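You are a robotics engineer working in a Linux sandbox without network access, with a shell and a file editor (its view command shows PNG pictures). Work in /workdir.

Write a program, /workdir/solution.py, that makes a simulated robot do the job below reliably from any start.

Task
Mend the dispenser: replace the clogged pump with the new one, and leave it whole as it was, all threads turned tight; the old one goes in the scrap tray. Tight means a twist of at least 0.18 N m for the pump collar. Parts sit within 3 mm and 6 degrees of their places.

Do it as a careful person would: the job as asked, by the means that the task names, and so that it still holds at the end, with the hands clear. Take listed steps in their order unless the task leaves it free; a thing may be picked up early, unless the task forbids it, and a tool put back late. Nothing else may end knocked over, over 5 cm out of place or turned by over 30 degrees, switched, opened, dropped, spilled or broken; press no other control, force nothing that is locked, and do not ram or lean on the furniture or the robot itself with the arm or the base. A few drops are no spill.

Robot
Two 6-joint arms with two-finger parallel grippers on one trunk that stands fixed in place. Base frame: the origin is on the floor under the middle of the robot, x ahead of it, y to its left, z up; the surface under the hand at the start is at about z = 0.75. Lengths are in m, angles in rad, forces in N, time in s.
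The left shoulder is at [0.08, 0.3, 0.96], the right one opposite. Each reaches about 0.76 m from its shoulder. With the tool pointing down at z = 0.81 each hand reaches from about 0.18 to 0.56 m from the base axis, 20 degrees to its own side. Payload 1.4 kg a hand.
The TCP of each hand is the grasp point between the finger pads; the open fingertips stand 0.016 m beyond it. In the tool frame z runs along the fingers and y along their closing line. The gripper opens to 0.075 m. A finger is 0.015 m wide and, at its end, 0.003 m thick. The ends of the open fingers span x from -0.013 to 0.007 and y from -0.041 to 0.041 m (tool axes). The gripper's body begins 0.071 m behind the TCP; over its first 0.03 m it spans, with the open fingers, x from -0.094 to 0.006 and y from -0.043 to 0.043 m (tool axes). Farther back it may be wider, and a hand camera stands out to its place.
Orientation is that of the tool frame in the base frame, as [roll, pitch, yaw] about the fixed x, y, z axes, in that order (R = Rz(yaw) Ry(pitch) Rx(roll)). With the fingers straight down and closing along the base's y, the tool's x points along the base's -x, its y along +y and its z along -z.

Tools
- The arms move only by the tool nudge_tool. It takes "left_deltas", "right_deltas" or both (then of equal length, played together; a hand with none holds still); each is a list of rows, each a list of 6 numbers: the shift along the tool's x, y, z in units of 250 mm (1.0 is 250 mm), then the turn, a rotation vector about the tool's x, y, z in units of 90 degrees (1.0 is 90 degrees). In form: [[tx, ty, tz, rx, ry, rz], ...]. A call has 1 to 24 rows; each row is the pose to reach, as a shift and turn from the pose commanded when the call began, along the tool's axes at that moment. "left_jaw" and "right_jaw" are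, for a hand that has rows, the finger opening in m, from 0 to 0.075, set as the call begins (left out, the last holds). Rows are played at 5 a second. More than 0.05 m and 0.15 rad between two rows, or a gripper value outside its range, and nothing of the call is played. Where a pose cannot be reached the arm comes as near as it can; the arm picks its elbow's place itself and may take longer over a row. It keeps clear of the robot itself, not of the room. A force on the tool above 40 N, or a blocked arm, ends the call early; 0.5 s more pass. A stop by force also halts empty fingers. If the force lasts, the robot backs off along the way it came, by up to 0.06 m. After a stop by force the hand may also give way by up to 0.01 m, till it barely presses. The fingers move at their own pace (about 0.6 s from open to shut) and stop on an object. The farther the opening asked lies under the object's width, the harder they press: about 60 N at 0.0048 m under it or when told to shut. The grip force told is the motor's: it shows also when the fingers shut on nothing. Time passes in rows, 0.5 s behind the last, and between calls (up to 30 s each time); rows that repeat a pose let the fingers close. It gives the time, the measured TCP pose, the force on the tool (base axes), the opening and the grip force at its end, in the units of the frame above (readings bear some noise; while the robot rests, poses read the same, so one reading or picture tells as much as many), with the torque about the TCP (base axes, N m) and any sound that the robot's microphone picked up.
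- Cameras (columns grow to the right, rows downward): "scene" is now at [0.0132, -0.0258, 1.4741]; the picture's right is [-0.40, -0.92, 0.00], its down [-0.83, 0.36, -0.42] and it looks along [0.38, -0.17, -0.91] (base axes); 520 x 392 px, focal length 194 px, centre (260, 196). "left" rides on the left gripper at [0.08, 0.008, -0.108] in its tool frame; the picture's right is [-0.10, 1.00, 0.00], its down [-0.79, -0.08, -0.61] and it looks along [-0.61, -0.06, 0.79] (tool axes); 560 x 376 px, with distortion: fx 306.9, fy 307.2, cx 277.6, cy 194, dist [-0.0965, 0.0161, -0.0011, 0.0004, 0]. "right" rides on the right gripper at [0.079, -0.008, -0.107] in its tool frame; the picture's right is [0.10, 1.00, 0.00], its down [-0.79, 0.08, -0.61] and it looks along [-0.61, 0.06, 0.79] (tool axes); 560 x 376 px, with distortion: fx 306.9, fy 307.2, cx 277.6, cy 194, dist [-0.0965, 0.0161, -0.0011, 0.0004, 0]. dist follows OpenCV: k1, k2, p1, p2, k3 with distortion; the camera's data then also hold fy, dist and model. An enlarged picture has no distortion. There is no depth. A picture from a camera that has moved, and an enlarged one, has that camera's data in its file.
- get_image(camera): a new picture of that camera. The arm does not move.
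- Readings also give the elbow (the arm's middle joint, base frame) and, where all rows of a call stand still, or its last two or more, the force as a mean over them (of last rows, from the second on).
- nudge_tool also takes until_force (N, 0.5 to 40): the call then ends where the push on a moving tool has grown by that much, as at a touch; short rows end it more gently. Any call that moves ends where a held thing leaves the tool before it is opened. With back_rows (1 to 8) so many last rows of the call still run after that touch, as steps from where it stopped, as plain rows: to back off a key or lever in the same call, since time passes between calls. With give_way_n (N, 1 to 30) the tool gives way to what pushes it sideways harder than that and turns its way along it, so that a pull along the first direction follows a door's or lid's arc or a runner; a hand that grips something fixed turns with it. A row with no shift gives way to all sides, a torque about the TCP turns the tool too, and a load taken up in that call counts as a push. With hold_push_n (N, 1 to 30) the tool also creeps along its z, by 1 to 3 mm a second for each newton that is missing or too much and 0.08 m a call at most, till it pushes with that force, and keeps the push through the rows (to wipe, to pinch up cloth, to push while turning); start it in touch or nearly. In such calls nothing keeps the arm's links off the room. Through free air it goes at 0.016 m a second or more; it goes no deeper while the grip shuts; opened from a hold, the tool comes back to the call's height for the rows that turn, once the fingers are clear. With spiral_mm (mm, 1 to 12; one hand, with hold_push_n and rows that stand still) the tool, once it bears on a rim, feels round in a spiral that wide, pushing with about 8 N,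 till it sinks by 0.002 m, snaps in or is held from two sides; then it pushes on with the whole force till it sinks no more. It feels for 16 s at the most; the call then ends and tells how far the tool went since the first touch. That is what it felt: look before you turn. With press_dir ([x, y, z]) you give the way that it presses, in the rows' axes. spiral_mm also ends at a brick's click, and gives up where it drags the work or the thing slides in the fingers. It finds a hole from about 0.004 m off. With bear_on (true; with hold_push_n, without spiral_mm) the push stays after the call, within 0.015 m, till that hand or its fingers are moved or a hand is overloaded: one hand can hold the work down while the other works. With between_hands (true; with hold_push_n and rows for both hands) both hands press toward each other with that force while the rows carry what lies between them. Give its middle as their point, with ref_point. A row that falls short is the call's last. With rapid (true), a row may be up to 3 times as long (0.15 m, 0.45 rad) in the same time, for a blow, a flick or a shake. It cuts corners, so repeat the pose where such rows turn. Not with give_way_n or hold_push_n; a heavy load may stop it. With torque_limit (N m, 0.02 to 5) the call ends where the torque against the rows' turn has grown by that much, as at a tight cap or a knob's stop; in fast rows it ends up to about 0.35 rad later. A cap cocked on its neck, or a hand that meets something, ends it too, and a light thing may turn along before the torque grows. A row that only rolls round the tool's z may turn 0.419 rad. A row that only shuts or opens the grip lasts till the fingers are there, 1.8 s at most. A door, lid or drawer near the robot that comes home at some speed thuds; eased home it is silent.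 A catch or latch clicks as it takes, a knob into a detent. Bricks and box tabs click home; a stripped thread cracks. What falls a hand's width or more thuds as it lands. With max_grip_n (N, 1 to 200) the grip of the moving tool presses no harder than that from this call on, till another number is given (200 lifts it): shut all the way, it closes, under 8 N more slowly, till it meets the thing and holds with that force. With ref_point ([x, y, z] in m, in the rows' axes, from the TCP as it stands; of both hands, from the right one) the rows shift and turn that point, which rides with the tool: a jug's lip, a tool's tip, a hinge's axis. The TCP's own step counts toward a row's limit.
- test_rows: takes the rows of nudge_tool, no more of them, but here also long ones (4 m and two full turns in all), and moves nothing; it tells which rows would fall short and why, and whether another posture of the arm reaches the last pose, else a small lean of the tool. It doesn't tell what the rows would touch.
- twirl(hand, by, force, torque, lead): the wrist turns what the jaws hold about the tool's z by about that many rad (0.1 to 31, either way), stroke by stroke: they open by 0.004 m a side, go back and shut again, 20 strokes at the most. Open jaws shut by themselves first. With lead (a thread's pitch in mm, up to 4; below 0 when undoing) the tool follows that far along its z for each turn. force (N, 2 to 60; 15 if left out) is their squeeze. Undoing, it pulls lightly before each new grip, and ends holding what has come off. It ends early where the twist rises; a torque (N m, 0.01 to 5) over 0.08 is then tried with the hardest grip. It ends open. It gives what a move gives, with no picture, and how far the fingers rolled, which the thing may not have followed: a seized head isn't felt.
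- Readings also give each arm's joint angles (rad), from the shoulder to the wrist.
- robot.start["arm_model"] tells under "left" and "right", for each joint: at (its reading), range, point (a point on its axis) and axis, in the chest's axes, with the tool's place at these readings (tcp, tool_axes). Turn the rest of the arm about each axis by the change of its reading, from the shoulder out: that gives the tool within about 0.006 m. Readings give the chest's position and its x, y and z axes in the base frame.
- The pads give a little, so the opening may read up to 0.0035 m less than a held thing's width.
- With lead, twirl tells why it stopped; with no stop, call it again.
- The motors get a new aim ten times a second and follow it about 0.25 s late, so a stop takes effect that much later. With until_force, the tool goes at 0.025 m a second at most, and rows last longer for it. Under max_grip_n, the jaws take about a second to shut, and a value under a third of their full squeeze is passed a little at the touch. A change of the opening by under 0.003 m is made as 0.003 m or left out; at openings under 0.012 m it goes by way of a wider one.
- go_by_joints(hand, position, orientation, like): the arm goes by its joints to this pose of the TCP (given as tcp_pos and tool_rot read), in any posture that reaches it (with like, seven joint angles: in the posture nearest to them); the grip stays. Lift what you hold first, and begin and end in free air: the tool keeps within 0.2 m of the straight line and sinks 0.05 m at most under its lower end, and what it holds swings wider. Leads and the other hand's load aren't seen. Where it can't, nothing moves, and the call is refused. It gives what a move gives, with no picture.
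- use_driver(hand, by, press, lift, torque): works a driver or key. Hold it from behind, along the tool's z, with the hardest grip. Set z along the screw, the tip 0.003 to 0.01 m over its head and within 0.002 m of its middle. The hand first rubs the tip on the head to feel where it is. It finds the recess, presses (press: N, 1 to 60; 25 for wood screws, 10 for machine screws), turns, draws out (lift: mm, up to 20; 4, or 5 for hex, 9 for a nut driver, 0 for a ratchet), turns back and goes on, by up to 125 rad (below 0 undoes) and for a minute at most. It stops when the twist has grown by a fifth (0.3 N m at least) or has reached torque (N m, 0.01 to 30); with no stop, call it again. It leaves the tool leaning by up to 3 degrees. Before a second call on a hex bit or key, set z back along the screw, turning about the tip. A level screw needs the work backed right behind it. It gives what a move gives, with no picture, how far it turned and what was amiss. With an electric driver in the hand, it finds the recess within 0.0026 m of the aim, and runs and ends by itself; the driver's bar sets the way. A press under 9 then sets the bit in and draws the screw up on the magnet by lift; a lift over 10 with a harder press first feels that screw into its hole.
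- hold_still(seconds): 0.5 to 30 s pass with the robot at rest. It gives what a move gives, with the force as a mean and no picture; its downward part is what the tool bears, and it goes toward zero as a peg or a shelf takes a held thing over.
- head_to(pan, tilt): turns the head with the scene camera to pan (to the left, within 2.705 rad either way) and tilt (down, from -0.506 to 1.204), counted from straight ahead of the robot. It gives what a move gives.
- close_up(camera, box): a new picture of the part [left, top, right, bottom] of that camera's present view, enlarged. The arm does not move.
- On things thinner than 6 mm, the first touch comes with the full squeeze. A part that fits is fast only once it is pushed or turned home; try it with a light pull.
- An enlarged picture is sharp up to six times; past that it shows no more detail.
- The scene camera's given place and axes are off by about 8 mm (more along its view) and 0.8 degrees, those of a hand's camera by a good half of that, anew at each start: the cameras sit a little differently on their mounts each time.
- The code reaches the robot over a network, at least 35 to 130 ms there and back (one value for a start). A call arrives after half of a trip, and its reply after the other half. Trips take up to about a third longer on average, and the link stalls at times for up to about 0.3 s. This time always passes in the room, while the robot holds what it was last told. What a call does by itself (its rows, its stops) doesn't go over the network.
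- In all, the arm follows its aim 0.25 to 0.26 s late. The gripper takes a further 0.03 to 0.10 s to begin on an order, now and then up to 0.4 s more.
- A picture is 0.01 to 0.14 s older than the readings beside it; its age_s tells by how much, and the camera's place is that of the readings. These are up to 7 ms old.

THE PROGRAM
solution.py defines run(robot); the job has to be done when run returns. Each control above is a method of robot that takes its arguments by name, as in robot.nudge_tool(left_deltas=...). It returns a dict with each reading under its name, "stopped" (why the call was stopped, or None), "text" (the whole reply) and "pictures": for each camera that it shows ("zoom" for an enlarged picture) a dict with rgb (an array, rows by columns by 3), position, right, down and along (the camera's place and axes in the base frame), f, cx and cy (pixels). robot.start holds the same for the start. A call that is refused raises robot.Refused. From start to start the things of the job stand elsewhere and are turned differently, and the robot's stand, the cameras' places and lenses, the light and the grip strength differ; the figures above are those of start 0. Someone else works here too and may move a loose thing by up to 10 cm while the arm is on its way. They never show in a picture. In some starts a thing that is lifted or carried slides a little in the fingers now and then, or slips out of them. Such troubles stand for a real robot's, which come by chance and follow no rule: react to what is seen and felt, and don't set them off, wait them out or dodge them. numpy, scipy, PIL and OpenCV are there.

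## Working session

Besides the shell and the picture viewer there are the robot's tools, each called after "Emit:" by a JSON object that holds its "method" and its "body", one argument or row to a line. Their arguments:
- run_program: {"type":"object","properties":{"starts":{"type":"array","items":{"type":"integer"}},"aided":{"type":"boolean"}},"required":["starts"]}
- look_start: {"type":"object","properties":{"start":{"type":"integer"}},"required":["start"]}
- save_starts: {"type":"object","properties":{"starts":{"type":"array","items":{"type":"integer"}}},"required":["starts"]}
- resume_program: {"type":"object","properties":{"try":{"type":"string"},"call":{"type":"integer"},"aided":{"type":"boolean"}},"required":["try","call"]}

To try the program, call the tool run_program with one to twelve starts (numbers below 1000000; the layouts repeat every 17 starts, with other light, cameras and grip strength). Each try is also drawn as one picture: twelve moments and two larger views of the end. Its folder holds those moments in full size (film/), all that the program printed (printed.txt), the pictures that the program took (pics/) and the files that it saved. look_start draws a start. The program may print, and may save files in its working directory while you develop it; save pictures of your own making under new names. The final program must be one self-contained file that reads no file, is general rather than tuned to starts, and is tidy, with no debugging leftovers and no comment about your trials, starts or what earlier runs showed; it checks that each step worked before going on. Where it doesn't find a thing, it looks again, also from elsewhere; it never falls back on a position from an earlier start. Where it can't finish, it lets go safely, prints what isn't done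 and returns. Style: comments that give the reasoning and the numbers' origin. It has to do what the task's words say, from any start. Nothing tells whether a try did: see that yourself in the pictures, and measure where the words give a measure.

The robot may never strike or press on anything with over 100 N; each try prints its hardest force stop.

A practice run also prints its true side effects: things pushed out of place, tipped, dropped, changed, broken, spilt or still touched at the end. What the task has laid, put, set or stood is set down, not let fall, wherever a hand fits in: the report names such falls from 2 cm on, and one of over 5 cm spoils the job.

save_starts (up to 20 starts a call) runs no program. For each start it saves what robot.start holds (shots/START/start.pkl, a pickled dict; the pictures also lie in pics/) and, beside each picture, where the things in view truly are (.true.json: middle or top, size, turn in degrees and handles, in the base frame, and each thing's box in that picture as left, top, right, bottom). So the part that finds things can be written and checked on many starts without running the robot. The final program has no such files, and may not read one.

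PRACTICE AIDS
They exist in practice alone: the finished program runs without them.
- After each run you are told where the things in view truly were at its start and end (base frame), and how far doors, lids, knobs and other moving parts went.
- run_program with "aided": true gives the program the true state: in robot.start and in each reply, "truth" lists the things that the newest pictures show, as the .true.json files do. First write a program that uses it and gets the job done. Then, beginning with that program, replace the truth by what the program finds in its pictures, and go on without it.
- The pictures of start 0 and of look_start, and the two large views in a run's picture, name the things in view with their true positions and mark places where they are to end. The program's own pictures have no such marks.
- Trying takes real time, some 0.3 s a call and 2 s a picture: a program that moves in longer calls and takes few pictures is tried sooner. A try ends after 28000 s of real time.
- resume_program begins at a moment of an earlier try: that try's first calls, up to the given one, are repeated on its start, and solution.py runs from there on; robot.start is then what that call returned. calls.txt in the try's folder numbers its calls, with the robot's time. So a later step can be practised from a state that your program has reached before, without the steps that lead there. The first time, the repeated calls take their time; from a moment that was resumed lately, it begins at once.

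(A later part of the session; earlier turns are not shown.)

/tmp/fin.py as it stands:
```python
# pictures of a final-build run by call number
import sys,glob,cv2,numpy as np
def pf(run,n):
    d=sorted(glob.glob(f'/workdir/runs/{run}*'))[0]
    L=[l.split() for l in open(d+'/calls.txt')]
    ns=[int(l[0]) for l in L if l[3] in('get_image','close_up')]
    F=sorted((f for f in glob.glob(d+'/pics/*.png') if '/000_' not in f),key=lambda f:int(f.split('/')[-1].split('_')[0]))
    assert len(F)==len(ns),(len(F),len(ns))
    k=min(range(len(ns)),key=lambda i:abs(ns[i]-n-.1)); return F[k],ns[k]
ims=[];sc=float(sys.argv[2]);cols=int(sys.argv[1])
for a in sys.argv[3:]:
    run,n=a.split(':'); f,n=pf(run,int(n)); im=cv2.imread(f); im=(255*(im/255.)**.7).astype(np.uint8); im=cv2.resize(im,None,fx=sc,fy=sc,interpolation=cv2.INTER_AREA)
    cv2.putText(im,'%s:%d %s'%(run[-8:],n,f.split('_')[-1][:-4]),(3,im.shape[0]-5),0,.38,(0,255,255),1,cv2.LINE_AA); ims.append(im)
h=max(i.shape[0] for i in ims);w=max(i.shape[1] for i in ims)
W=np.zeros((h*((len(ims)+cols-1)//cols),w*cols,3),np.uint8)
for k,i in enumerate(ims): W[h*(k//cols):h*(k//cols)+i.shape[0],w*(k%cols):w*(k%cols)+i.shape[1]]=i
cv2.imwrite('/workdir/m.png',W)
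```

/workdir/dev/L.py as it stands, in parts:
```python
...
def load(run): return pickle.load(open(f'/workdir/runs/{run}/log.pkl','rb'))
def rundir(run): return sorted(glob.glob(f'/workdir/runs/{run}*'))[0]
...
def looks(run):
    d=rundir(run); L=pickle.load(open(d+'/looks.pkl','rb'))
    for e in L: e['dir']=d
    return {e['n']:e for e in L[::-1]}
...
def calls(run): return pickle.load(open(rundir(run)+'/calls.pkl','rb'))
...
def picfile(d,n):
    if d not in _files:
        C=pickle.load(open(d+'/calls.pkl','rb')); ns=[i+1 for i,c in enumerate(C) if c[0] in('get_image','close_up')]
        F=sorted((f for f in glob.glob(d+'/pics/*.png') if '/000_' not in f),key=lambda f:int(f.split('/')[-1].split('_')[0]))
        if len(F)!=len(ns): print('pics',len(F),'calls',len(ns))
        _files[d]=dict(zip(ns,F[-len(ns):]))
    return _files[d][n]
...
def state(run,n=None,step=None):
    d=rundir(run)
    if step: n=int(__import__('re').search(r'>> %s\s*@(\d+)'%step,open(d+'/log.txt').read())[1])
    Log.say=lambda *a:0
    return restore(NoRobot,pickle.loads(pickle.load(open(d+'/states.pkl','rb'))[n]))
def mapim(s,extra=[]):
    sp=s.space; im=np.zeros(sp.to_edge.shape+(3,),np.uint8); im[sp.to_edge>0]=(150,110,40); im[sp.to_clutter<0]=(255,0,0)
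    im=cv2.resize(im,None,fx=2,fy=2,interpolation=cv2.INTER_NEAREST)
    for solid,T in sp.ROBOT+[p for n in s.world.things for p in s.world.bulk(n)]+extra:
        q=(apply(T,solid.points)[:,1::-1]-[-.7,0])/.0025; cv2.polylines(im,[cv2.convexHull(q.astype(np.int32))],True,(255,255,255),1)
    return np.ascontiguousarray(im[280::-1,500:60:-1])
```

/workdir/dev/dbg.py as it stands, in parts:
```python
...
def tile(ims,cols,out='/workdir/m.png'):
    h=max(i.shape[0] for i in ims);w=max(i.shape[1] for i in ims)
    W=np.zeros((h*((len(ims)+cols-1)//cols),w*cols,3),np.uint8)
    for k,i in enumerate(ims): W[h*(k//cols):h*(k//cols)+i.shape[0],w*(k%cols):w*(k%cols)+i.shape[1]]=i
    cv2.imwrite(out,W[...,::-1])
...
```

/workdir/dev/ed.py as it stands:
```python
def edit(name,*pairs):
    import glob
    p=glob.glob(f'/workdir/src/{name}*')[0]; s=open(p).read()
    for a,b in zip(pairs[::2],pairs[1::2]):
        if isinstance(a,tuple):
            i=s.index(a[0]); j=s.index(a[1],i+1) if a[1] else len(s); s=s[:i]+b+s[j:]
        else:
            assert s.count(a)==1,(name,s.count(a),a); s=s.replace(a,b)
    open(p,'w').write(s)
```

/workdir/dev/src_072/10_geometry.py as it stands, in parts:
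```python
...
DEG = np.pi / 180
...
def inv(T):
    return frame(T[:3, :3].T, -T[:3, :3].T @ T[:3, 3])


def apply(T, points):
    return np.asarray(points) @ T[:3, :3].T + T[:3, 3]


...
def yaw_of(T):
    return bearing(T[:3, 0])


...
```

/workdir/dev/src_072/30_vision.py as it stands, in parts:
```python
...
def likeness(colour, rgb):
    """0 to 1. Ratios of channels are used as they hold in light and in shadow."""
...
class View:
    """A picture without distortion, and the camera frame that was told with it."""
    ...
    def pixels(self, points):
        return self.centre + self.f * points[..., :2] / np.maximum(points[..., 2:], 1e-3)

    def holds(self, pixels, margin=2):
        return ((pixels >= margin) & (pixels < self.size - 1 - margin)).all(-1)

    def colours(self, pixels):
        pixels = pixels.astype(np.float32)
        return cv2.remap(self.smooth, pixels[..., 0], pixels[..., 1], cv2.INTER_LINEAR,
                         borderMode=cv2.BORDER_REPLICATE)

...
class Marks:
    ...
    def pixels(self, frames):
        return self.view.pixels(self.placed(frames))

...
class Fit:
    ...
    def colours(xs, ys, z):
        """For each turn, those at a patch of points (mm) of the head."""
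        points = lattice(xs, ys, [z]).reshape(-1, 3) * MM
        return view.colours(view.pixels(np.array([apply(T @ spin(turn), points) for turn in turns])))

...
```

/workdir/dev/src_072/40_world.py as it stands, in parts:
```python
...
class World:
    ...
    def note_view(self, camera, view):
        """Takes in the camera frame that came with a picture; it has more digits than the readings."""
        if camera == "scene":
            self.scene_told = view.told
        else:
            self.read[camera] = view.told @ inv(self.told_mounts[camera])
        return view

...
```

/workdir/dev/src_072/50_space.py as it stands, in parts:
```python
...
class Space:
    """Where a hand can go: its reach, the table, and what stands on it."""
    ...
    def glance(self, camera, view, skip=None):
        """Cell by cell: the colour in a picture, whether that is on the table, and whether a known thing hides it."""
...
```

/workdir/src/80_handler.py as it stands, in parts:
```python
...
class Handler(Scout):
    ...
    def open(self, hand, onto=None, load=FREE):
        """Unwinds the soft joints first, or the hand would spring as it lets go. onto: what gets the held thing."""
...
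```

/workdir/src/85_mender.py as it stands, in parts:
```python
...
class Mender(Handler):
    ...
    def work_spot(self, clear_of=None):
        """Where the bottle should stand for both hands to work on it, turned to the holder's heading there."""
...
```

```bash
cd /workdir && cat src/50_space.py; cd dev; cat > /tmp/a.py <<'EOF'
from L import *
import pickle
d=rundir('073_start161'); print(sorted(pickle.load(open(d+'/states.pkl','rb')))[:10])
ims=[]
for n in (19,29):
    s=state('073_start161',n); ims.append(mapim(s))
    try: T=s.work_spot(); print(n,T[:3,3],yaw_of(T)/DEG)
    except Exception as e: print(n,e)
tile(ims,2)
EOF
PYTHONPATH=.:$PYTHONPATH python3 /tmp/a.py
```

```text
# ------------------------------------------------------------------- space

ROOMY = 0.025  # m: more room than this round a hand is no better


def best(options, room, least=-np.inf, complaint=None):
    """Of (cost, option) pairs, the option whose room less its cost is greatest, if it has the least room needed."""
    top, choice = -np.inf, None
    for cost, option in sorted(options, key=lambda pair: pair[0]):
        if ROOMY - cost <= top:
            break
        has = room(option)
        if has >= least and has - cost > top:
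            top, choice = has - cost, option
    if choice is None:
        raise NoRoom(complaint)
    return choice


class Space:
    """Where a hand can go: its reach, the table, and what stands on it."""

    CELL = 0.005
    CELLS = lattice(np.arange(0, 0.85, CELL), np.arange(-0.7, 0.7, CELL), [TABLE_Z])[:, :, 0]
    SPECK = np.ones((4, 4), np.uint8)  # knots and stains are under 2 cm across
    CLUTTER_TOP = TABLE_Z + 0.28  # things that are not known count as tall as the leaflet
    # The plate that carries the arms and the arms' feet, as far out as the robot refuses rows there, and 1 cm
    # more for what the hand is off its readings.
    ROBOT = [(box((-200, 175), (-410, 410), (600, 855)), np.eye(4))] + [
        (lathe((855, 90), (1000, 90), x=60), shift(y=y)) for y in (-0.3, 0.3)]

    def __init__(self, world):
        self.world = world
        self.to_edge = self.to_clutter = np.ones(self.CELLS.shape[:2])
        self.charted = False
        self.bumps = []  # places where a thing would not go down to the table

    def hidden(self, camera, bulk, margin=0.0):
        """The cells of the table that lie behind these solids for a camera."""
        eye = self.world.camera(camera)[:3, 3]
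        return behind(bulk, eye, self.CELLS.reshape(-1, 3), margin).reshape(self.CELLS.shape[:2])

    def glance(self, camera, view, skip=None):
        """Cell by cell: the colour in a picture, whether that is on the table, and whether a known thing hides it."""
        world = self.world
        pixels = view.pixels(apply(inv(world.camera(camera)), self.CELLS))
        rgb = view.colours(pixels)
        wood = np.uint8(view.holds(pixels) & (likeness("wood", rgb) > 0.5))
        _, labels, stats, _ = cv2.connectedComponentsWithStats(cv2.morphologyEx(wood, cv2.MORPH_OPEN, self.SPECK))
        if len(stats) < 2:
            raise Trouble("the table is not in sight")
        top = np.uint8(labels == 1 + stats[1:, cv2.CC_STAT_AREA].argmax())
        table = cv2.fillConvexPoly(np.zeros_like(top), cv2.convexHull(cv2.findNonZero(top)), 1)
        # Of its own hand a camera sees only the fingers and their rack.
        bulk = [pair for name in [*world.things, *HANDS] if name != skip
                for pair in world.bulk(name)[:3 if name == camera else None]]
        return rgb, table, self.hidden(camera, bulk, 0.01)

    def bare(self, camera, view, name):
        """Cell by cell: how yellow a picture is, and whether it would show bare wood but for the named part."""
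        rgb, table, known = self.glance(camera, view, name)
        yellow = np.log((rgb[..., 1] + 4) / (rgb[..., 2] + 4))
        return yellow, (table > 0) & ~known & (self.to_edge > 0) & (self.to_clutter > 0.015)

    def cover_reversed(self, camera, view):
        """Whether the cover's closed end is where its foot was taken to be; None if the picture can't tell.

        Through the closed end the wood looks greyer than through the open one."""
        (yellow, bare), T = self.bare(camera, view, "cover"), self.world.pose("cover")
        ends = np.array([self.hidden(camera, [(lathe((z, 24), (z + 1, 24)), T)]) for z in (0, 77)])
        foot, top = (yellow[cells] for cells in bare & ends & ~ends[::-1])
        return np.median(foot) < np.median(top) if min(len(foot), len(top)) > 15 else None

    def chart(self, view):
        """Maps the table from the scene camera: what is neither wood nor a known thing is clutter."""
        rgb, table, known = self.glance("scene", view)
        clutter = cv2.morphologyEx(table * (likeness("wood", rgb) < 0.5) * ~known, cv2.MORPH_OPEN, self.SPECK)
        # Where it is on both sides of a known thing, it goes on behind that.
        clutter |= known * cv2.morphologyEx(clutter, cv2.MORPH_CLOSE, np.ones((1, 31), np.uint8))
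        distance = lambda mask: self.CELL * cv2.distanceTransform(mask, cv2.DIST_L2, 5)
        self.to_edge, self.to_clutter = distance(table), distance(1 - clutter) - distance(clutter)
        self.charted = True

    def patches(self, camera, view, name, turned):
        """Where a lost part may be: for each new patch on the table, the frames in which it would look like that.

        turned: the attitudes that it may have."""
        yellow, free = self.bare(camera, view, name)
        wood = np.median(yellow[free]) if free.any() else 0
        odd = free & (yellow < 0.75 * wood)  # even the clear cover is a third less yellow
        count, labels = cv2.connectedComponents(cv2.morphologyEx(np.uint8(odd), cv2.MORPH_OPEN, self.SPECK[:2, :2]))
        eye, thickest = self.world.camera(camera)[:3, 3], SHAPES[name][1 if "pump" in name else 0].middle
        last, found = self.world.pose(name), []
        for patch in (labels == k for k in range(1, count) if (labels == k).sum() > 6):
            centre, tries = self.CELLS[patch].mean(0), []
            for T in turned:
                T = resting(name, spin(yaw_of(last)) @ T)
                middle = apply(T, thickest)
                T = shift(*centre + (eye - centre) * (middle - centre)[2] / (eye - centre)[2] - middle) @ T
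                shadow = free & self.hidden(camera, bulk_at(name, T))
                tries.append(((shadow & patch).sum() / (shadow | patch).sum(), T))
            top = max(overlap for overlap, _ in tries)
            near = 1 / (1 + (norm((centre - last[:3, 3])[:2]) / 0.3) ** 2)  # it is moved 0.1 m, or rolls farther
            found.append((top * near, [T for overlap, T in tries if overlap > 0.6 * top]))
        found.sort(key=lambda entry: -entry[0])
        return [frames for top, frames in found[:3] if top > max(0.2, 0.6 * found[0][0])]

    def read_map(self, chart, points):
        index = np.round((np.asarray(points)[..., :2] - self.CELLS[0, 0, :2]) / self.CELL).astype(int)
        return chart[tuple(np.moveaxis(np.clip(index, 0, np.array(chart.shape) - 1), -1, 0))]

    def gap(self, points, obstacles):
        clutter = self.read_map(self.to_clutter, points[points[:, 2] < self.CLUTTER_TOP])
        return min([clutter.min(initial=0.05)] + [solid.gap(T, points) for solid, T in obstacles])

    def obstacles(self, skip):
        names = [name for name in [*self.world.things, *HANDS] if name not in skip]
        return self.ROBOT + [pair for name in names for pair in self.world.bulk(name)]

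    def footing(self, name, T, obstacles):
        """The room round a thing that is to be set down at T, less 15 mm for what its neighbours may be off."""
        points = skin(bulk_at(name, T))
        return min(self.gap(points, obstacles) - 0.015, self.read_map(self.to_edge, points).min() - 0.01,
                   *(norm((T[:3, 3] - bump)[:2]) - 0.03 for bump in self.bumps))

    def rooms(self, hand, frames, opening, skip=()):
        """The room (m) that a hand has in each frame, with what it holds; less near the end of its reach.

        skip: names that don't count as obstacles."""
        world, chain = self.world, self.world.chains[hand]
        load = world.family(hand)
        obstacles = self.obstacles([*load, *skip])
        own = skin(hand_bulk(np.eye(4), opening))
        points = np.vstack([own, apply(inv(world.pose(hand)), world.skin(*load[1:]))])
        for T in frames:
            q, miss = chain.solve(T)
            room = 0.12 * (chain.ease(q, miss) - 0.08)  # the true joints are up to 0.08 rad from the read ones
            if room > -0.03:
                placed = apply(T, points)
                room = min(room, self.gap(placed, obstacles), 10 * (placed[:len(own), 2].min() - TABLE_Z),
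                           self.gap(skin(wrist_bulk(T, q)), obstacles[len(self.ROBOT):]))
            yield room

    def room(self, hand, frames, opening, skip=()):
        """The least of those, as far as it matters."""
        least = ROOMY
        for room in self.rooms(hand, frames, opening, skip):
            least = min(least, room)
            if least < -0.01:
                break
        return least

    def sight(self, hand, T, skip):
        """The room round the line from a hand's camera to its fingers, as far as things block the view."""
        line = apply(T, np.linspace(0.2, 1, 9)[:, None] * self.world.mounts[hand][:3, 3])
        # It can see through the cover, but poorly.
        return min(max(solid.gap(F, line), 0 if solid.clear else -1) for solid, F in self.obstacles([*skip, *HANDS]))

    def route(self, hand, goal, opening, skip=()):
        """Frames to pass through to the goal: straight if that is free, else higher or nearer the shoulder."""
        start, chain = self.world.pose(hand), self.world.chains[hand]
        ends = np.array(list(self.rooms(hand, [start, goal], opening, skip)))
        raised = lambda T, z: shift(z=z - T[2, 3]) @ T

        def drawn_in(T, z):
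            heading, lean, _ = angles_of(T)
            ahead = chain.ahead(T[:3, 3])
            position = chain.base * [1, 1, 0] + (0.33 + 0.15 * max(np.sin(lean), 0)) * toward(ahead) + z * UP
            return tool(position, ahead + wrap(heading - ahead) / 2, np.clip(lean, 20 * DEG, 70 * DEG))

        top = max(start[2, 3], goal[2, 3])
        routes = [(0, [goal])]
        for k, z in enumerate((top, top + 0.04, top + 0.09, top + 0.16)):
            cost = (k + 1) * 0.002
            routes += [(cost, [raised(start, z), raised(goal, z), goal]), (cost, [raised(start, z), goal]),
                       (cost, [raised(goal, z), goal])]
            if self.world.held(hand) != "bottle":
                routes += [(cost + 0.003, [drawn_in(start, z), goal]), (cost + 0.003, [drawn_in(goal, z), goal]),
                           (cost + 0.005, [drawn_in(start, z), drawn_in(goal, z), goal])]

        def worth(stops):
            frames = [T for a, b in zip([start] + stops, stops) for T in chain.line(a, b, 0.025)]
            frames = chain.line(start, frames[0], 0.007) + frames[1:]  # a rim close by could lie between two steps
            least = ROOMY
            for T, room in zip(frames, self.rooms(hand, frames, opening, skip)):
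                if room < min(*ends, 0.004) - 0.004:
                    return -np.inf
                # Near a tight end no way is roomy, so there it is judged against that end.
                hoped = min(ROOMY, *(ends + 0.25 * norm((np.array([start, goal]) - T)[:, :3, 3])))
                least = min(least, ROOMY + room - hoped)
            return least

        return best(routes, worth, complaint=f"the {hand} hand has no free way")
[2, 7, 10, 13, 19, 21, 29, 47, 113, 128]
19 there is no place where both hands can work on the bottle
29 [0.35 0.06 0.75] 35.0
```

View /workdir/m.png

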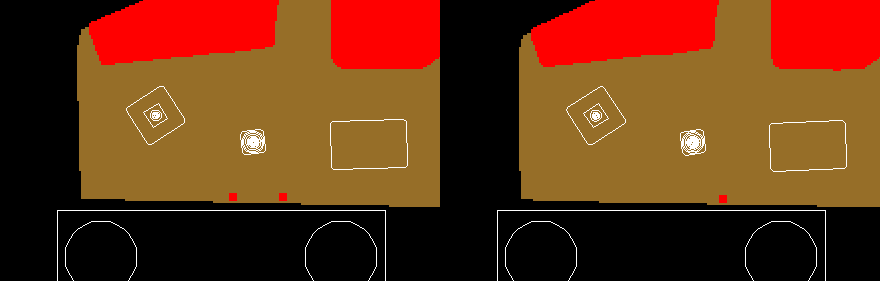

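```bash
cd /workdir && cat src/70_scout.py
```

```text
# ------------------------------------------------------------------- scout

def square_turns(T):
    """Frames to try for a square thing whose turn isn't known; a fit mends the 8 degrees that are left."""
    return [T @ spin(turn * DEG) for turn in range(-45, 45, 15)]


class Scout(Rig):
    """The robot's eyes."""

    SEEN = 0.42  # share of an outline that lies on edges; where the thing isn't, chance gives up to 0.3
    SURE = 0.62  # below this, a wider search may well find a better place
    FAR = 0.5 * MM, 4 * MM, 15 * MM  # how far a thing is taken to have moved unseen, at each wider search

    def __init__(self, robot):
        super().__init__(robot)
        self.astray = {"scrap", "spares", "bottle"}  # things that have to be looked for
        self.fallen = set()  # parts that may not be upright any more
        self.lenses = {camera: View(picture) for camera, picture in robot.start["pictures"].items()}

    def whole_picture(self, camera):
        return self.world.note_view(camera, View(self.call("get_image", camera=camera)["pictures"][camera]))

    def picture(self, camera, points, margin):
        """A picture, enlarged to some points of the room and `margin` metres round them."""
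        lens, points = self.lenses[camera], apply(inv(self.world.camera(camera)), points)
        pixels, pad = lens.pixels(points), lens.f * margin / max(points[:, 2].min(), 0.05)
        low, high = np.clip([pixels.min(0) - pad, pixels.max(0) + pad], 0, lens.size)
        size = lens.size * np.clip(((high - low) / lens.size).max(), 1 / 6 if camera == "scene" else 1 / 3, 1)
        if size[0] > 0.85 * lens.size[0]:
            return self.whole_picture(camera)
        corner = np.clip((low + high - size) / 2, 0, lens.size - size)
        reply = self.call("close_up", camera=camera, box=[int(v) for v in np.r_[corner, corner + size]])
        return self.world.note_view(camera, View(reply["pictures"]["zoom"]))

    def see(self, camera, *names, around=None, margin=0.012):
        """Looks at things and all that is on them. Returns the fit if they are there, give or take a little.

        around: points to enlarge the picture to, if not to all of these things."""
        world = self.world
        roots = list(dict.fromkeys(map(world.root, names)))
        names = [name for root in roots for name in world.family(root)]
        view = self.picture(camera, world.skin(*names) if around is None else around, margin)
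        tries, known, doubted = [], world.P, Counter()
        for far in self.FAR:
            world.P = known.copy()
            if camera in HANDS:  # the gears' play, and the picture's age
                world.loosen(camera + " rest", min(far, 3 * MM) * np.repeat([1, 4], 3))
            for root in roots:
                world.shake(root, self.FAR[doubted[root]])
            fit, basis = world.match(camera, view, names)
            if len(tries) < 2 or fit.found > self.SURE:  # so wide a search always finds something
                tries.append((fit.score - 3 * sum(doubted.values()), world.P, fit, basis))
            poor = [root for root in roots if fit.share[root] < self.SURE]
            if not poor:
                break
            doubted.update(poor)
        _, world.P, fit, basis = max(tries, key=lambda entry: entry[0])
        if fit.found < self.SEEN or fit.score < 6:
            world.P = known
            return None
        world.accept(fit, basis)
        return fit

    def must_see(self, camera, name, *more, **options):
        """As see; the second picture, if one is needed, is a wider one."""
        fit = self.see(camera, name, *more, **options) or self.see(camera, name, *more, margin=0.04)
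        if not fit:
            if self.world.parent(self.world.root(name)) is None:
                self.astray.add(self.world.root(name))
            raise Trouble(f"the {name} is not where it was")
        return fit

    def choose(self, camera, name, suspects, least=SEEN):
        """Tries a thing in several places. Keeps the best and returns its frame, if one is good.

        suspects: (picture, parent, frame, doubt) of each."""
        world, tries = self.world, []
        with world.supposing():
            for view, *place in suspects:
                world.put(name, *place)
                fit, basis = world.match(camera, view, world.family(name))
                if min(fit.found, fit.share[name]) > least and fit.gain[name] > 6:
                    tries.append((fit.gain[name] - 0.5 * fit.z @ fit.z, place, fit, basis))
        if not tries:
            return None
        _, place, fit, basis = max(tries, key=lambda entry: entry[0])
        world.put(name, *place)
        world.accept(fit, basis)
        self.astray.discard(name)
        return place[1]

    def table_picture(self):
        """The part of the table that the hands reach, and a little more."""
        self.call("head_to", pan=0, tilt=1.1)
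        self.whole_picture("scene")  # for where the camera is now
        return self.picture("scene", lattice([0.17, 0.7], [-0.62, 0.56], [TABLE_Z]).reshape(-1, 3), 0)

    def on_table(self, camera, overview, name):
        """Suspects for a lost thing, picked by colour, each place in a picture that is enlarged to it."""
        world, places = self.world, []
        if SHAPES[name][0].colour:
            for T in likely_places(overview, world.camera(camera), name):
                if name == "bottle":  # of a square's four like turns, the last known one is kept
                    off = yaw_of(world.pose(name)) - yaw_of(T)
                    T = T @ spin(off - wrap(off, np.pi / 2))
                places.append(square_turns(T))
        else:
            turned = list(attitudes(name)) if name in self.fallen else [np.eye(4)]
            places = self.space.patches(camera, overview, name, turned)
        for frames in places:
            view = self.picture(camera, skin([pair for T in frames for pair in bulk_at(name, T)]), 0.04)
            # The height is left loose at first: an outline that is 1 % too large would put it 7 mm too near.
            yield from ((view, None, T, doubt(10, 5, 0.5, 8)) for T in frames)

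    def fallen_back(self, camera, name):
        """Suspects for a part that may have dropped onto the bottle or into the block that it was over."""
        world, last = self.world, self.world.pose(name)
        for parent, z in (("bottle", SEAT.get(name)), ("spares", SPARE_SEAT if name == "new pump" else None)):
            if z and norm((last - world.pose(parent))[:2, 3]) < 0.04 and (fit := self.see(camera, parent, margin=0.06)):
                turn = spin(yaw_of(last) - yaw_of(world.pose(parent)))
                yield from ((fit.view, parent, shift(z=z + more) @ turn, doubt(1, 3, 3, 5)) for more in (0, 0.01))

    def in_scrap(self, camera):
        """Suspects for the old pump in the scrap tray."""
        fit = self.see(camera, "scrap")
        return [(fit.view, "scrap", lying_in_scrap(0, y, turn * DEG), doubt(11, 2, 1, 8)) for turn in range(0, 360, 15)
                if fit for y in ((-0.025, 0, 0.025) if abs(wrap(turn, 180)) <= 15 else (0,))]

    def check_scrap(self):
        """The old pump counts as in the tray only if all of it is within the rim."""
        world, rim = self.world, SHAPES["scrap"][0].points.max(0)
        if (np.abs(apply(inv(world.pose("scrap")), world.skin("old pump"))) > rim)[:, :2].any():
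            world.rehang("old pump", None)

    def locate(self, camera, overview, name):
        """Looks for a lost thing wherever it may be. Tells whether it was found."""
        suspects = [*self.on_table(camera, overview, name), *self.fallen_back(camera, name)]
        T = self.choose(camera, name, suspects + (self.in_scrap(camera) if name == "old pump" else []))
        if T is not None and self.world.parent(name) is None:
            self.world.shake(name, 3 * MM)
            self.world.rests(name, T)
        elif self.world.parent(name) == "scrap":
            self.check_scrap()
        return T is not None

    def in_sight(self, camera, T, spots):
        """Which spots a camera in the frame T has in its picture, clear of the known things and of its fingers."""
        world, lens = self.world, self.lenses[camera]
        bulk = [pair for name in world.things for pair in world.bulk(name)]
        if camera in HANDS:
            bulk += hand_bulk(T @ inv(world.mounts[camera]), 0.075)[:3]
        return lens.holds(lens.pixels(apply(inv(T), spots)), 25) & ~behind(bulk, T[:3, 3], spots, 0.015)

    def lookouts(self, place):
        """Yields (hand, tool frame) pairs, each to see the most of what is still unseen of the table round a place."""
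        world, space = self.world, self.space
        spots = space.CELLS[::4, ::4][space.to_edge[::4, ::4] > 0]
        spots = spots[norm((spots - place)[:, :2]) < 0.25]
        odds = 1 / (1 + (norm((spots - place)[:, :2]) / 0.12) ** 6)  # it is moved 0.1 m, or rolls farther
        odds *= 0.05 ** self.in_sight("scene", world.camera("scene"), spots)
        # The fingers stay over the dispenser's top, and over the leaflet's while it isn't known where that is.
        views = [(hand, tool([*(place - distance * toward(heading))[:2], z], heading, lean * DEG))
                 for hand in HANDS if not world.held(hand) for z in (1.05, 0.98)[:1 + space.charted]
                 for heading in np.arange(0, 360, 15) * DEG
                 for distance, lean in ((0.05, 0), (0.13, 15), (0.21, 25), (0.3, 30))]
        sights = [self.in_sight(hand, T @ world.mounts[hand], spots) for hand, T in views]
        while True:
            options = [(-0.05 * (sight @ odds) / odds.sum() + 0.05, k) for k, sight in enumerate(sights)]
            k = best(options, lambda k: space.room(views[k][0], views[k][1:], 0.075, HANDS), 0,
                     "there is no other side to look from")
            odds *= 0.2 ** sights.pop(k)
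            yield views.pop(k)
```

```bash
cd /workdir/dev; cat > /tmp/a.py <<'EOF'
from L import *
d=rundir('073_start161'); C=calls('073_start161')
print([(i+1,c[0]) for i,c in enumerate(C[:12])])
s=state('073_start161',19)
L=looks('073_start161')
f=picfile(d,7); print(f)
import json
pic=json.load(open(f.replace('.png','.json'))) if __import__('os').path.exists(f.replace('.png','.json')) else None
print(pic)
im=cv2.imread(f)[...,::-1]
v=View(dict(pic,rgb=im))
s.world.note_view('scene',v)
rgb,table,known=s.space.glance('scene',v)
show=lambda a:np.ascontiguousarray(cv2.resize(a,None,fx=4,fy=4,interpolation=cv2.INTER_NEAREST)[320:100:-1,900:200:-1])
w=likeness('wood',rgb)
m=np.dstack([table*120,(w<.5)*table*255,known*200]).astype(np.uint8)
tile([cv2.resize(im,None,fx=1.35,fy=1.35),np.vstack([show(rgb.astype(np.uint8)),show(m)])],2)
EOF
PYTHONPATH=.:$PYTHONPATH python3 /tmp/a.py
```

```text
[(1, 'nudge_tool'), (2, 'nudge_tool'), (3, 'nudge_tool'), (4, 'nudge_tool'), (5, 'head_to'), (6, 'get_image'), (7, 'get_image'), (8, 'close_up'), (9, 'close_up'), (10, 'close_up'), (11, 'close_up'), (12, 'close_up')]
/workdir/runs/073_start161/pics/008_scene.png
{'position': [0.0219, -0.0001, 1.4768], 'right': [-0.0015, -1.0, 0.0], 'down': [-0.8907, 0.0014, -0.4546], 'along': [0.4546, -0.0007, -0.8907], 'f': 268.0, 'cx': 260.0, 'cy': 196.0, 'age_s': 0.025}
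```

View /workdir/m.png

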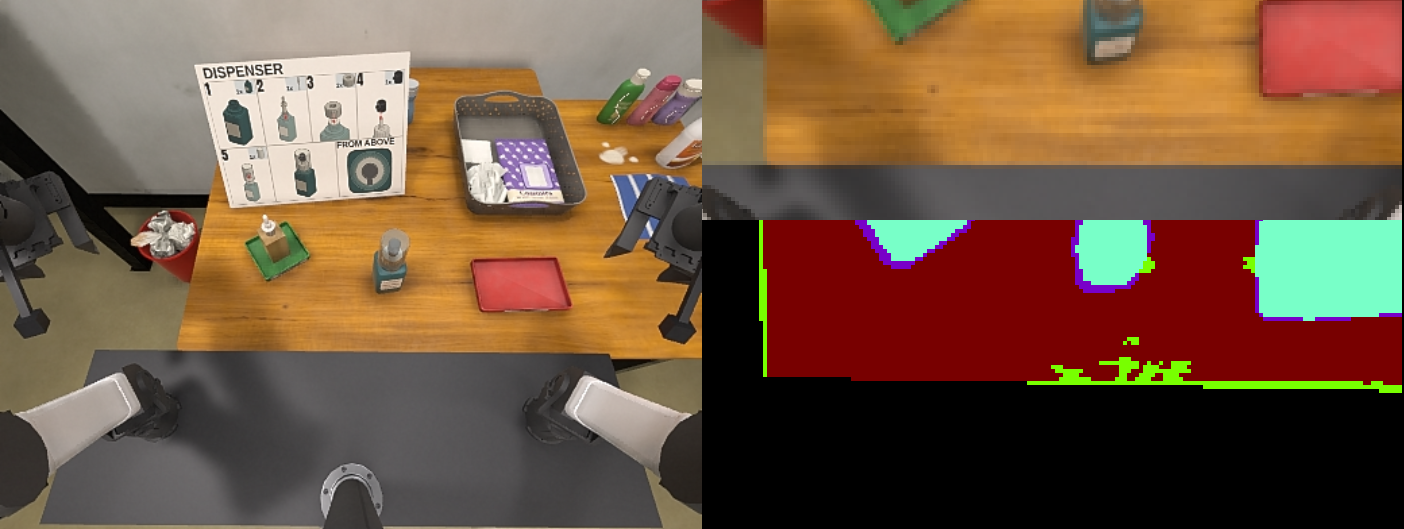

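```bash
cd /workdir/dev; cat > /tmp/b.py <<'EOF'
from L import *
import json,os,pickle
out={}
for d in sorted(glob.glob('/workdir/runs/0[3-7]*_start*')):
    st=int(d.split('start')[-1])
    if st in out: continue
    for f in sorted(glob.glob(d+'/pics/00[1-9]_*.json')+glob.glob(d+'/pics/01[0-2]_*.json')):
        pic=json.load(open(f))
        if abs(pic['position'][2]-1.477)<.03 and abs(pic['right'][1]+1)<.01 and pic['f']<400:
            out[st]=(f,pic)
            # last wide one of the first survey
print(len(out))
pickle.dump(out,open('/tmp/overviews.pkl','wb'))
rows=[]
for st,(f,pic) in out.items():
    v=View(dict(pic,rgb=cv2.imread(f.replace('.json','.png'))[...,::-1]))
    C=Space.CELLS; rgb=v.colours(v.pixels(apply(inv(v.told),C)))
    r,g,b=np.moveaxis(rgb+4.,-1,0); rg,gb=np.log(r/g),np.log(g/b)
    wood=likeness('wood',rgb)>.5
    near=(C[...,0]>.225)&(C[...,0]<.255)&(C[...,1]>-.25)&(C[...,1]<.12)
    e=cv2.dilate(gb.astype(np.float32),np.ones((4,4),np.uint8))
    rows.append((e[near].min(),st,np.median(gb[wood]),np.percentile(gb[near],2),np.median(rg[wood]),np.percentile(rg[near],2),np.percentile(rg[near],98),rgb[near].max(),pic['f']))
rows.sort()
for r in rows[:14]+rows[-5:]: print('%.2f st %d gbmed %.2f gb2 %.2f rgmed %.2f rg %.2f..%.2f max %d f %d'%r)
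A=np.array(rows); print('ratio min',np.sort(A[:,0]/A[:,2])[:8], 'median range',A[:,2].min(),A[:,2].max(), 'rg', A[:,5].min(),A[:,6].max())
EOF
PYTHONPATH=.:$PYTHONPATH python3 /tmp/b.py; grep -n '"wood"' ../src/*.py
```

```text
90
0.16 st 61 gbmed 1.03 gb2 0.14 rgmed 0.41 rg 0.02..0.19 max 83 f 314
0.17 st 163 gbmed 1.03 gb2 0.14 rgmed 0.40 rg 0.02..0.31 max 97 f 314
0.17 st 154 gbmed 1.04 gb2 0.15 rgmed 0.40 rg -0.00..0.15 max 68 f 314
0.20 st 3 gbmed 1.03 gb2 0.14 rgmed 0.40 rg 0.02..0.14 max 74 f 312
0.21 st 1 gbmed 0.98 gb2 0.12 rgmed 0.41 rg 0.01..0.17 max 61 f 315
0.21 st 120 gbmed 1.11 gb2 0.19 rgmed 0.41 rg -0.02..0.16 max 58 f 314
0.21 st 106 gbmed 1.04 gb2 0.15 rgmed 0.40 rg 0.01..0.16 max 56 f 315
0.23 st 139 gbmed 1.06 gb2 0.17 rgmed 0.43 rg 0.06..0.17 max 91 f 314
0.23 st 103 gbmed 1.04 gb2 0.15 rgmed 0.39 rg -0.01..0.15 max 64 f 314
0.23 st 4 gbmed 1.04 gb2 0.14 rgmed 0.42 rg 0.03..0.20 max 74 f 314
0.24 st 123 gbmed 1.12 gb2 0.20 rgmed 0.39 rg -0.01..0.15 max 55 f 315
0.25 st 112 gbmed 1.12 gb2 0.20 rgmed 0.44 rg 0.03..0.21 max 70 f 314
0.28 st 146 gbmed 1.04 gb2 0.15 rgmed 0.39 rg 0.02..0.16 max 78 f 314
0.30 st 132 gbmed 0.92 gb2 0.06 rgmed 0.36 rg 0.00..0.44 max 189 f 314
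0.83 st 136 gbmed 1.09 gb2 0.76 rgmed 0.40 rg 0.35..0.40 max 202 f 314
0.83 st 80 gbmed 1.09 gb2 0.77 rgmed 0.45 rg 0.40..0.45 max 197 f 314
0.84 st 114 gbmed 1.08 gb2 0.76 rgmed 0.38 rg 0.33..0.38 max 201 f 314
0.86 st 65 gbmed 1.17 gb2 0.81 rgmed 0.45 rg 0.40..0.45 max 143 f 314
0.89 st 85 gbmed 1.16 gb2 0.82 rgmed 0.48 rg 0.43..0.48 max 157 f 315
ratio min [0.16 0.16 0.16 0.19 0.2  0.21 0.21 0.21] median range 0.9199495315551758 1.1694890260696411 rg -0.06149861961603165 0.5073123574256897
../src/30_vision.py:21:    if colour == "wood":
../src/30_vision.py:283:    looks = {colour: likeness(colour, view.smooth).astype(np.float32) for colour in (solid.colour, "wood")}
../src/30_vision.py:290:    scores = np.array([share(solid.colour, apply(spin(yaw), inside)) * share("wood", apply(spin(yaw), around))
../src/50_space.py:50:        wood = np.uint8(view.holds(pixels) & (likeness("wood", rgb) > 0.5))
../src/50_space.py:79:        clutter = cv2.morphologyEx(table * (likeness("wood", rgb) < 0.5) * ~known, cv2.MORPH_OPEN, self.SPECK)
```

```bash
cd /workdir/dev; cat > /tmp/b.py <<'EOF'
from L import *
import pickle
out=pickle.load(open('/tmp/overviews.pkl','rb'))
out[161]=('/workdir/runs/073_start161/pics/008_scene.json',json.load(open('/workdir/runs/073_start161/pics/008_scene.json')))
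rows=[];S=Space.SPECK
for st,(f,pic) in out.items():
    v=View(dict(pic,rgb=cv2.imread(f.replace('.json','.png'))[...,::-1]))
    C=Space.CELLS; px=v.pixels(apply(inv(v.told),C)); rgb=v.colours(px)
    r,g,b=np.moveaxis(rgb+4.,-1,0); rg,gb=np.log(r/g),np.log(g/b)
    wood=np.uint8((likeness('wood',rgb)>.5)&v.holds(px))
    _,labels,stats,_=cv2.connectedComponentsWithStats(cv2.morphologyEx(wood,cv2.MORPH_OPEN,S))
    top=np.uint8(labels==1+stats[1:,cv2.CC_STAT_AREA].argmax())
    table=cv2.fillConvexPoly(np.zeros_like(top),cv2.convexHull(cv2.findNonZero(top)),1)
    inner=cv2.erode(table,np.ones((5,5),np.uint8))>0
    med=np.median(gb[top>0]); gm=np.median(g[top>0])
    e=cv2.dilate(gb.astype(np.float32),S)
    sheen=inner&(C[...,0]<.42)&(cv2.erode(np.uint8((rg>.25)&(rg<.6)&(g>.9*gm)),np.ones((7,7),np.uint8))>0)
    k=np.unravel_index(np.where(sheen,e,9).argmin(),e.shape)
    floor=v.holds(px)&(cv2.dilate(table,np.ones((7,7),np.uint8))==0)&(cv2.dilate(table,np.ones((15,15),np.uint8))>0)&(C[...,0]>.3)&(C[...,0]<.42)&(C[...,1]>0.2)
    rows.append((e[k],st,med,e[k]/med,*C[k][:2],rg[k],*(np.median(a[floor]) if floor.any() else 0 for a in(rg,gb)),rgb,table))
rows.sort(key=lambda r:r[0])
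for r in rows[:16]+rows[-3:]: print('%.2f st %d gbmed %.2f ratio %.2f at %.2f %.2f rg %.2f floor rg %.2f gb %.2f'%r[:9])
A=np.array([r[:9] for r in rows]); print(A.min(0),A.max(0))
ims=[]
for r in rows[:6]:
    rgb,table=r[9:]; R,g,b=np.moveaxis(rgb+4.,-1,0); rg,gb=np.log(R/g),np.log(g/b)
    old=cv2.morphologyEx(table*(likeness('wood',rgb)<.5),cv2.MORPH_OPEN,S)
    new=cv2.morphologyEx(table*np.uint8((gb<.45)|(rg<.1)|(rg>.8)),cv2.MORPH_OPEN,S)
    m=np.dstack([old*255,new*255,table*90]).astype(np.uint8)
    sh=lambda a:np.ascontiguousarray(cv2.resize(a,None,fx=1.5,fy=1.5,interpolation=cv2.INTER_NEAREST)[240:40:-1,::-1])
    ims.append(np.vstack([sh(rgb.astype(np.uint8)),sh(m)]))
tile(ims,3)
EOF
PYTHONPATH=.:$PYTHONPATH python3 /tmp/b.py
```

```text
0.59 st 109 gbmed 1.02 ratio 0.59 at 0.21 -0.03 rg 0.30 floor rg 0.06 gb 0.33
0.60 st 126 gbmed 0.98 ratio 0.61 at 0.21 -0.03 rg 0.31 floor rg 0.05 gb 0.27
0.62 st 132 gbmed 0.92 ratio 0.67 at 0.27 -0.12 rg 0.31 floor rg 0.07 gb 0.32
0.63 st 84 gbmed 0.96 ratio 0.65 at 0.20 -0.14 rg 0.28 floor rg 0.03 gb 0.36
0.64 st 133 gbmed 1.02 ratio 0.63 at 0.22 -0.03 rg 0.33 floor rg 0.10 gb 0.40
0.65 st 2 gbmed 1.01 ratio 0.65 at 0.26 -0.09 rg 0.31 floor rg 0.08 gb 0.39
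0.65 st 116 gbmed 0.99 ratio 0.66 at 0.21 -0.01 rg 0.35 floor rg 0.05 gb 0.32
0.65 st 130 gbmed 0.99 ratio 0.66 at 0.27 -0.01 rg 0.32 floor rg 0.07 gb 0.37
0.65 st 68 gbmed 1.04 ratio 0.63 at 0.23 -0.17 rg 0.30 floor rg 0.29 gb 0.44
0.66 st 161 gbmed 0.92 ratio 0.71 at 0.22 -0.10 rg 0.37 floor rg 0.39 gb 0.33
0.66 st 5 gbmed 1.00 ratio 0.66 at 0.25 -0.06 rg 0.29 floor rg 0.05 gb 0.39
0.66 st 110 gbmed 0.99 ratio 0.66 at 0.20 -0.16 rg 0.36 floor rg 0.79 gb 0.39
0.66 st 138 gbmed 0.94 ratio 0.71 at 0.27 -0.07 rg 0.32 floor rg 0.07 gb 0.34
0.66 st 127 gbmed 1.01 ratio 0.66 at 0.22 -0.16 rg 0.31 floor rg 0.32 gb 0.40
0.67 st 118 gbmed 1.04 ratio 0.64 at 0.23 -0.12 rg 0.35 floor rg 0.11 gb 0.42
0.67 st 150 gbmed 1.04 ratio 0.65 at 0.23 -0.03 rg 0.35 floor rg 0.09 gb 0.38
0.90 st 120 gbmed 1.11 ratio 0.81 at 0.30 -0.07 rg 0.37 floor rg 0.10 gb 0.46
0.93 st 112 gbmed 1.12 ratio 0.83 at 0.32 -0.12 rg 0.41 floor rg 0.13 gb 0.46
0.94 st 60 gbmed 1.11 ratio 0.84 at 0.38 0.02 rg 0.37 floor rg 0.10 gb 0.46
[ 0.59  0.    0.92  0.59  0.2  -0.17  0.28  0.03  0.27] [  0.94 163.     1.17   0.84   0.4    0.07   0.43   0.97   0.53]
```

View /workdir/m.png

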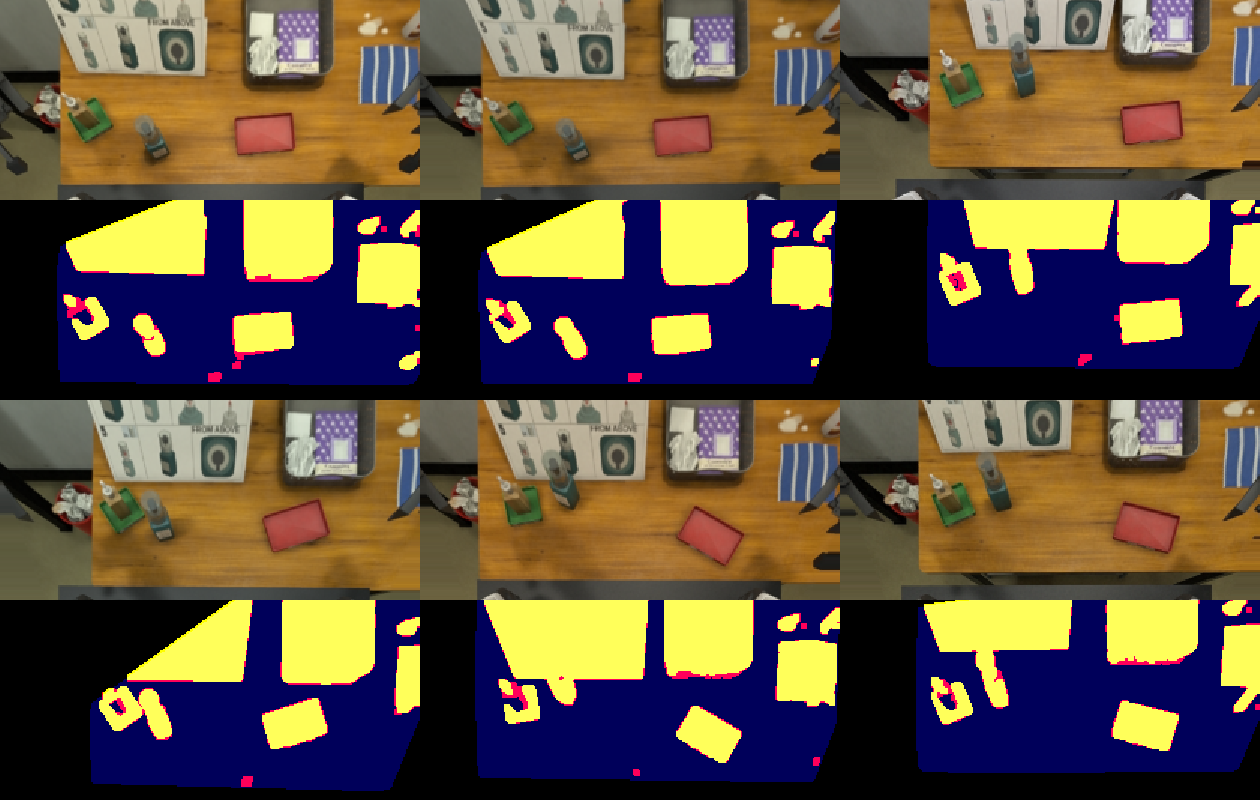

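```bash
cd /workdir/dev && cat > /tmp/e.py <<'EOF'
from ed import edit
edit('50', '''        clutter = cv2.morphologyEx(table * (likeness("wood", rgb) < 0.5) * ~known, cv2.MORPH_OPEN, self.SPECK)
''', '''        # The lamp's sheen brings the wood's likeness down to 0.3. What stands at the back may hide the table's corner.
        odd = np.maximum.accumulate(table) * (likeness("wood", rgb) < 0.1) * ~known
        clutter = cv2.morphologyEx(odd, cv2.MORPH_OPEN, self.SPECK)
''')
EOF
PYTHONPATH=.:$PYTHONPATH python3 /tmp/e.py; cat > /tmp/b.py <<'EOF'
from L import *
import pickle
out=pickle.load(open('/tmp/overviews.pkl','rb'))
S=Space.SPECK; by={}
for st,(f,pic) in sorted(out.items()):
    v=View(dict(pic,rgb=cv2.imread(f.replace('.json','.png'))[...,::-1]))
    C=Space.CELLS; px=v.pixels(apply(inv(v.told),C)); rgb=v.colours(px)
    wood=np.uint8((likeness('wood',rgb)>.5)&v.holds(px))
    _,labels,stats,_=cv2.connectedComponentsWithStats(cv2.morphologyEx(wood,cv2.MORPH_OPEN,S))
    top=np.uint8(labels==1+stats[1:,cv2.CC_STAT_AREA].argmax())
    table=cv2.fillConvexPoly(np.zeros_like(top),cv2.convexHull(cv2.findNonZero(top)),1)
    old=cv2.morphologyEx(table*(likeness('wood',rgb)<.5),cv2.MORPH_OPEN,S)
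    new=cv2.morphologyEx(np.maximum.accumulate(table)*(likeness('wood',rgb)<.1),cv2.MORPH_OPEN,S)
    m=np.dstack([old*255,new*255,table*90]).astype(np.uint8)
    by[st]=np.ascontiguousarray(cv2.resize(m[160:30:-1,::-1],None,fx=.5,fy=.5,interpolation=cv2.INTER_AREA))
    cv2.putText(by[st],str(st),(0,10),0,.3,(255,255,255),1)
tile([by[k] for k in sorted(by,key=lambda k:(k%17,k))],10)
EOF
PYTHONPATH=.:$PYTHONPATH python3 /tmp/b.py; grep -n head_to ../runs/072_start161/calls.txt
```

```text
5:5 8.9 s head_to
317:317 490.7 s head_to
416:416 603.3 s head_to
```

View /workdir/m.png

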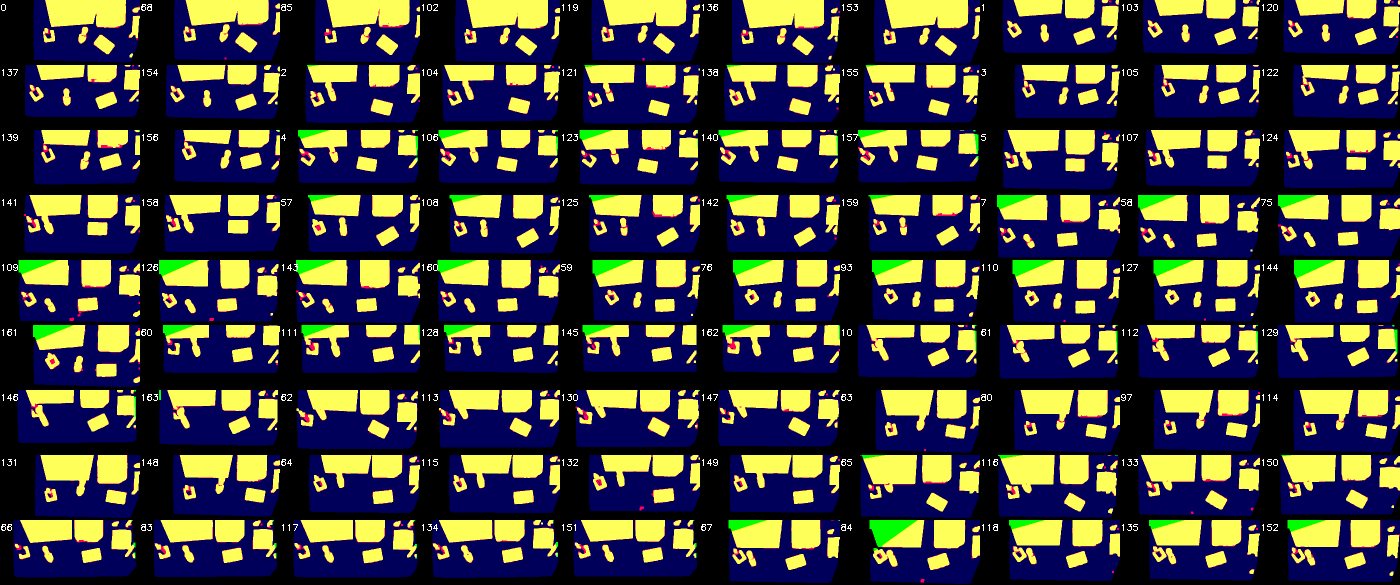

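```bash
cd /workdir; sed -n 385,418p runs/072_start161/calls.txt | awk '{printf "%s:%s:%s ", $1,$2,substr($4,1,5)}'; R=072_start161; python3 /tmp/fin.py 3 0.75 $(sed -n 380,415p runs/$R/calls.txt | awk '$4!="nudge_tool" && $4!="test_rows"{print "072_start161:"$1}' | tail -6)
```

```text
385:563.0:nudge 386:564.1:nudge 387:565.1:nudge 388:566.1:nudge 389:567.1:nudge 390:568.1:nudge 391:568.9:nudge 392:569.7:nudge 393:570.8:nudge 394:571.8:nudge 395:572.8:nudge 396:573.8:nudge 397:574.8:nudge 398:574.9:close 399:576.5:nudge 400:577.5:nudge 401:577.6:test_ 402:579.6:nudge 403:579.7:close 404:580.0:close 405:580.6:close 406:581.0:close 407:585.7:nudge 408:588.1:nudge 409:589.1:nudge 410:589.2:test_ 411:591.0:nudge 412:598.9:nudge 413:600.5:nudge 414:601.4:nudge 415:602.2:nudge 416:603.3:head_ 417:603.4:get_i 418:603.5:close 
```

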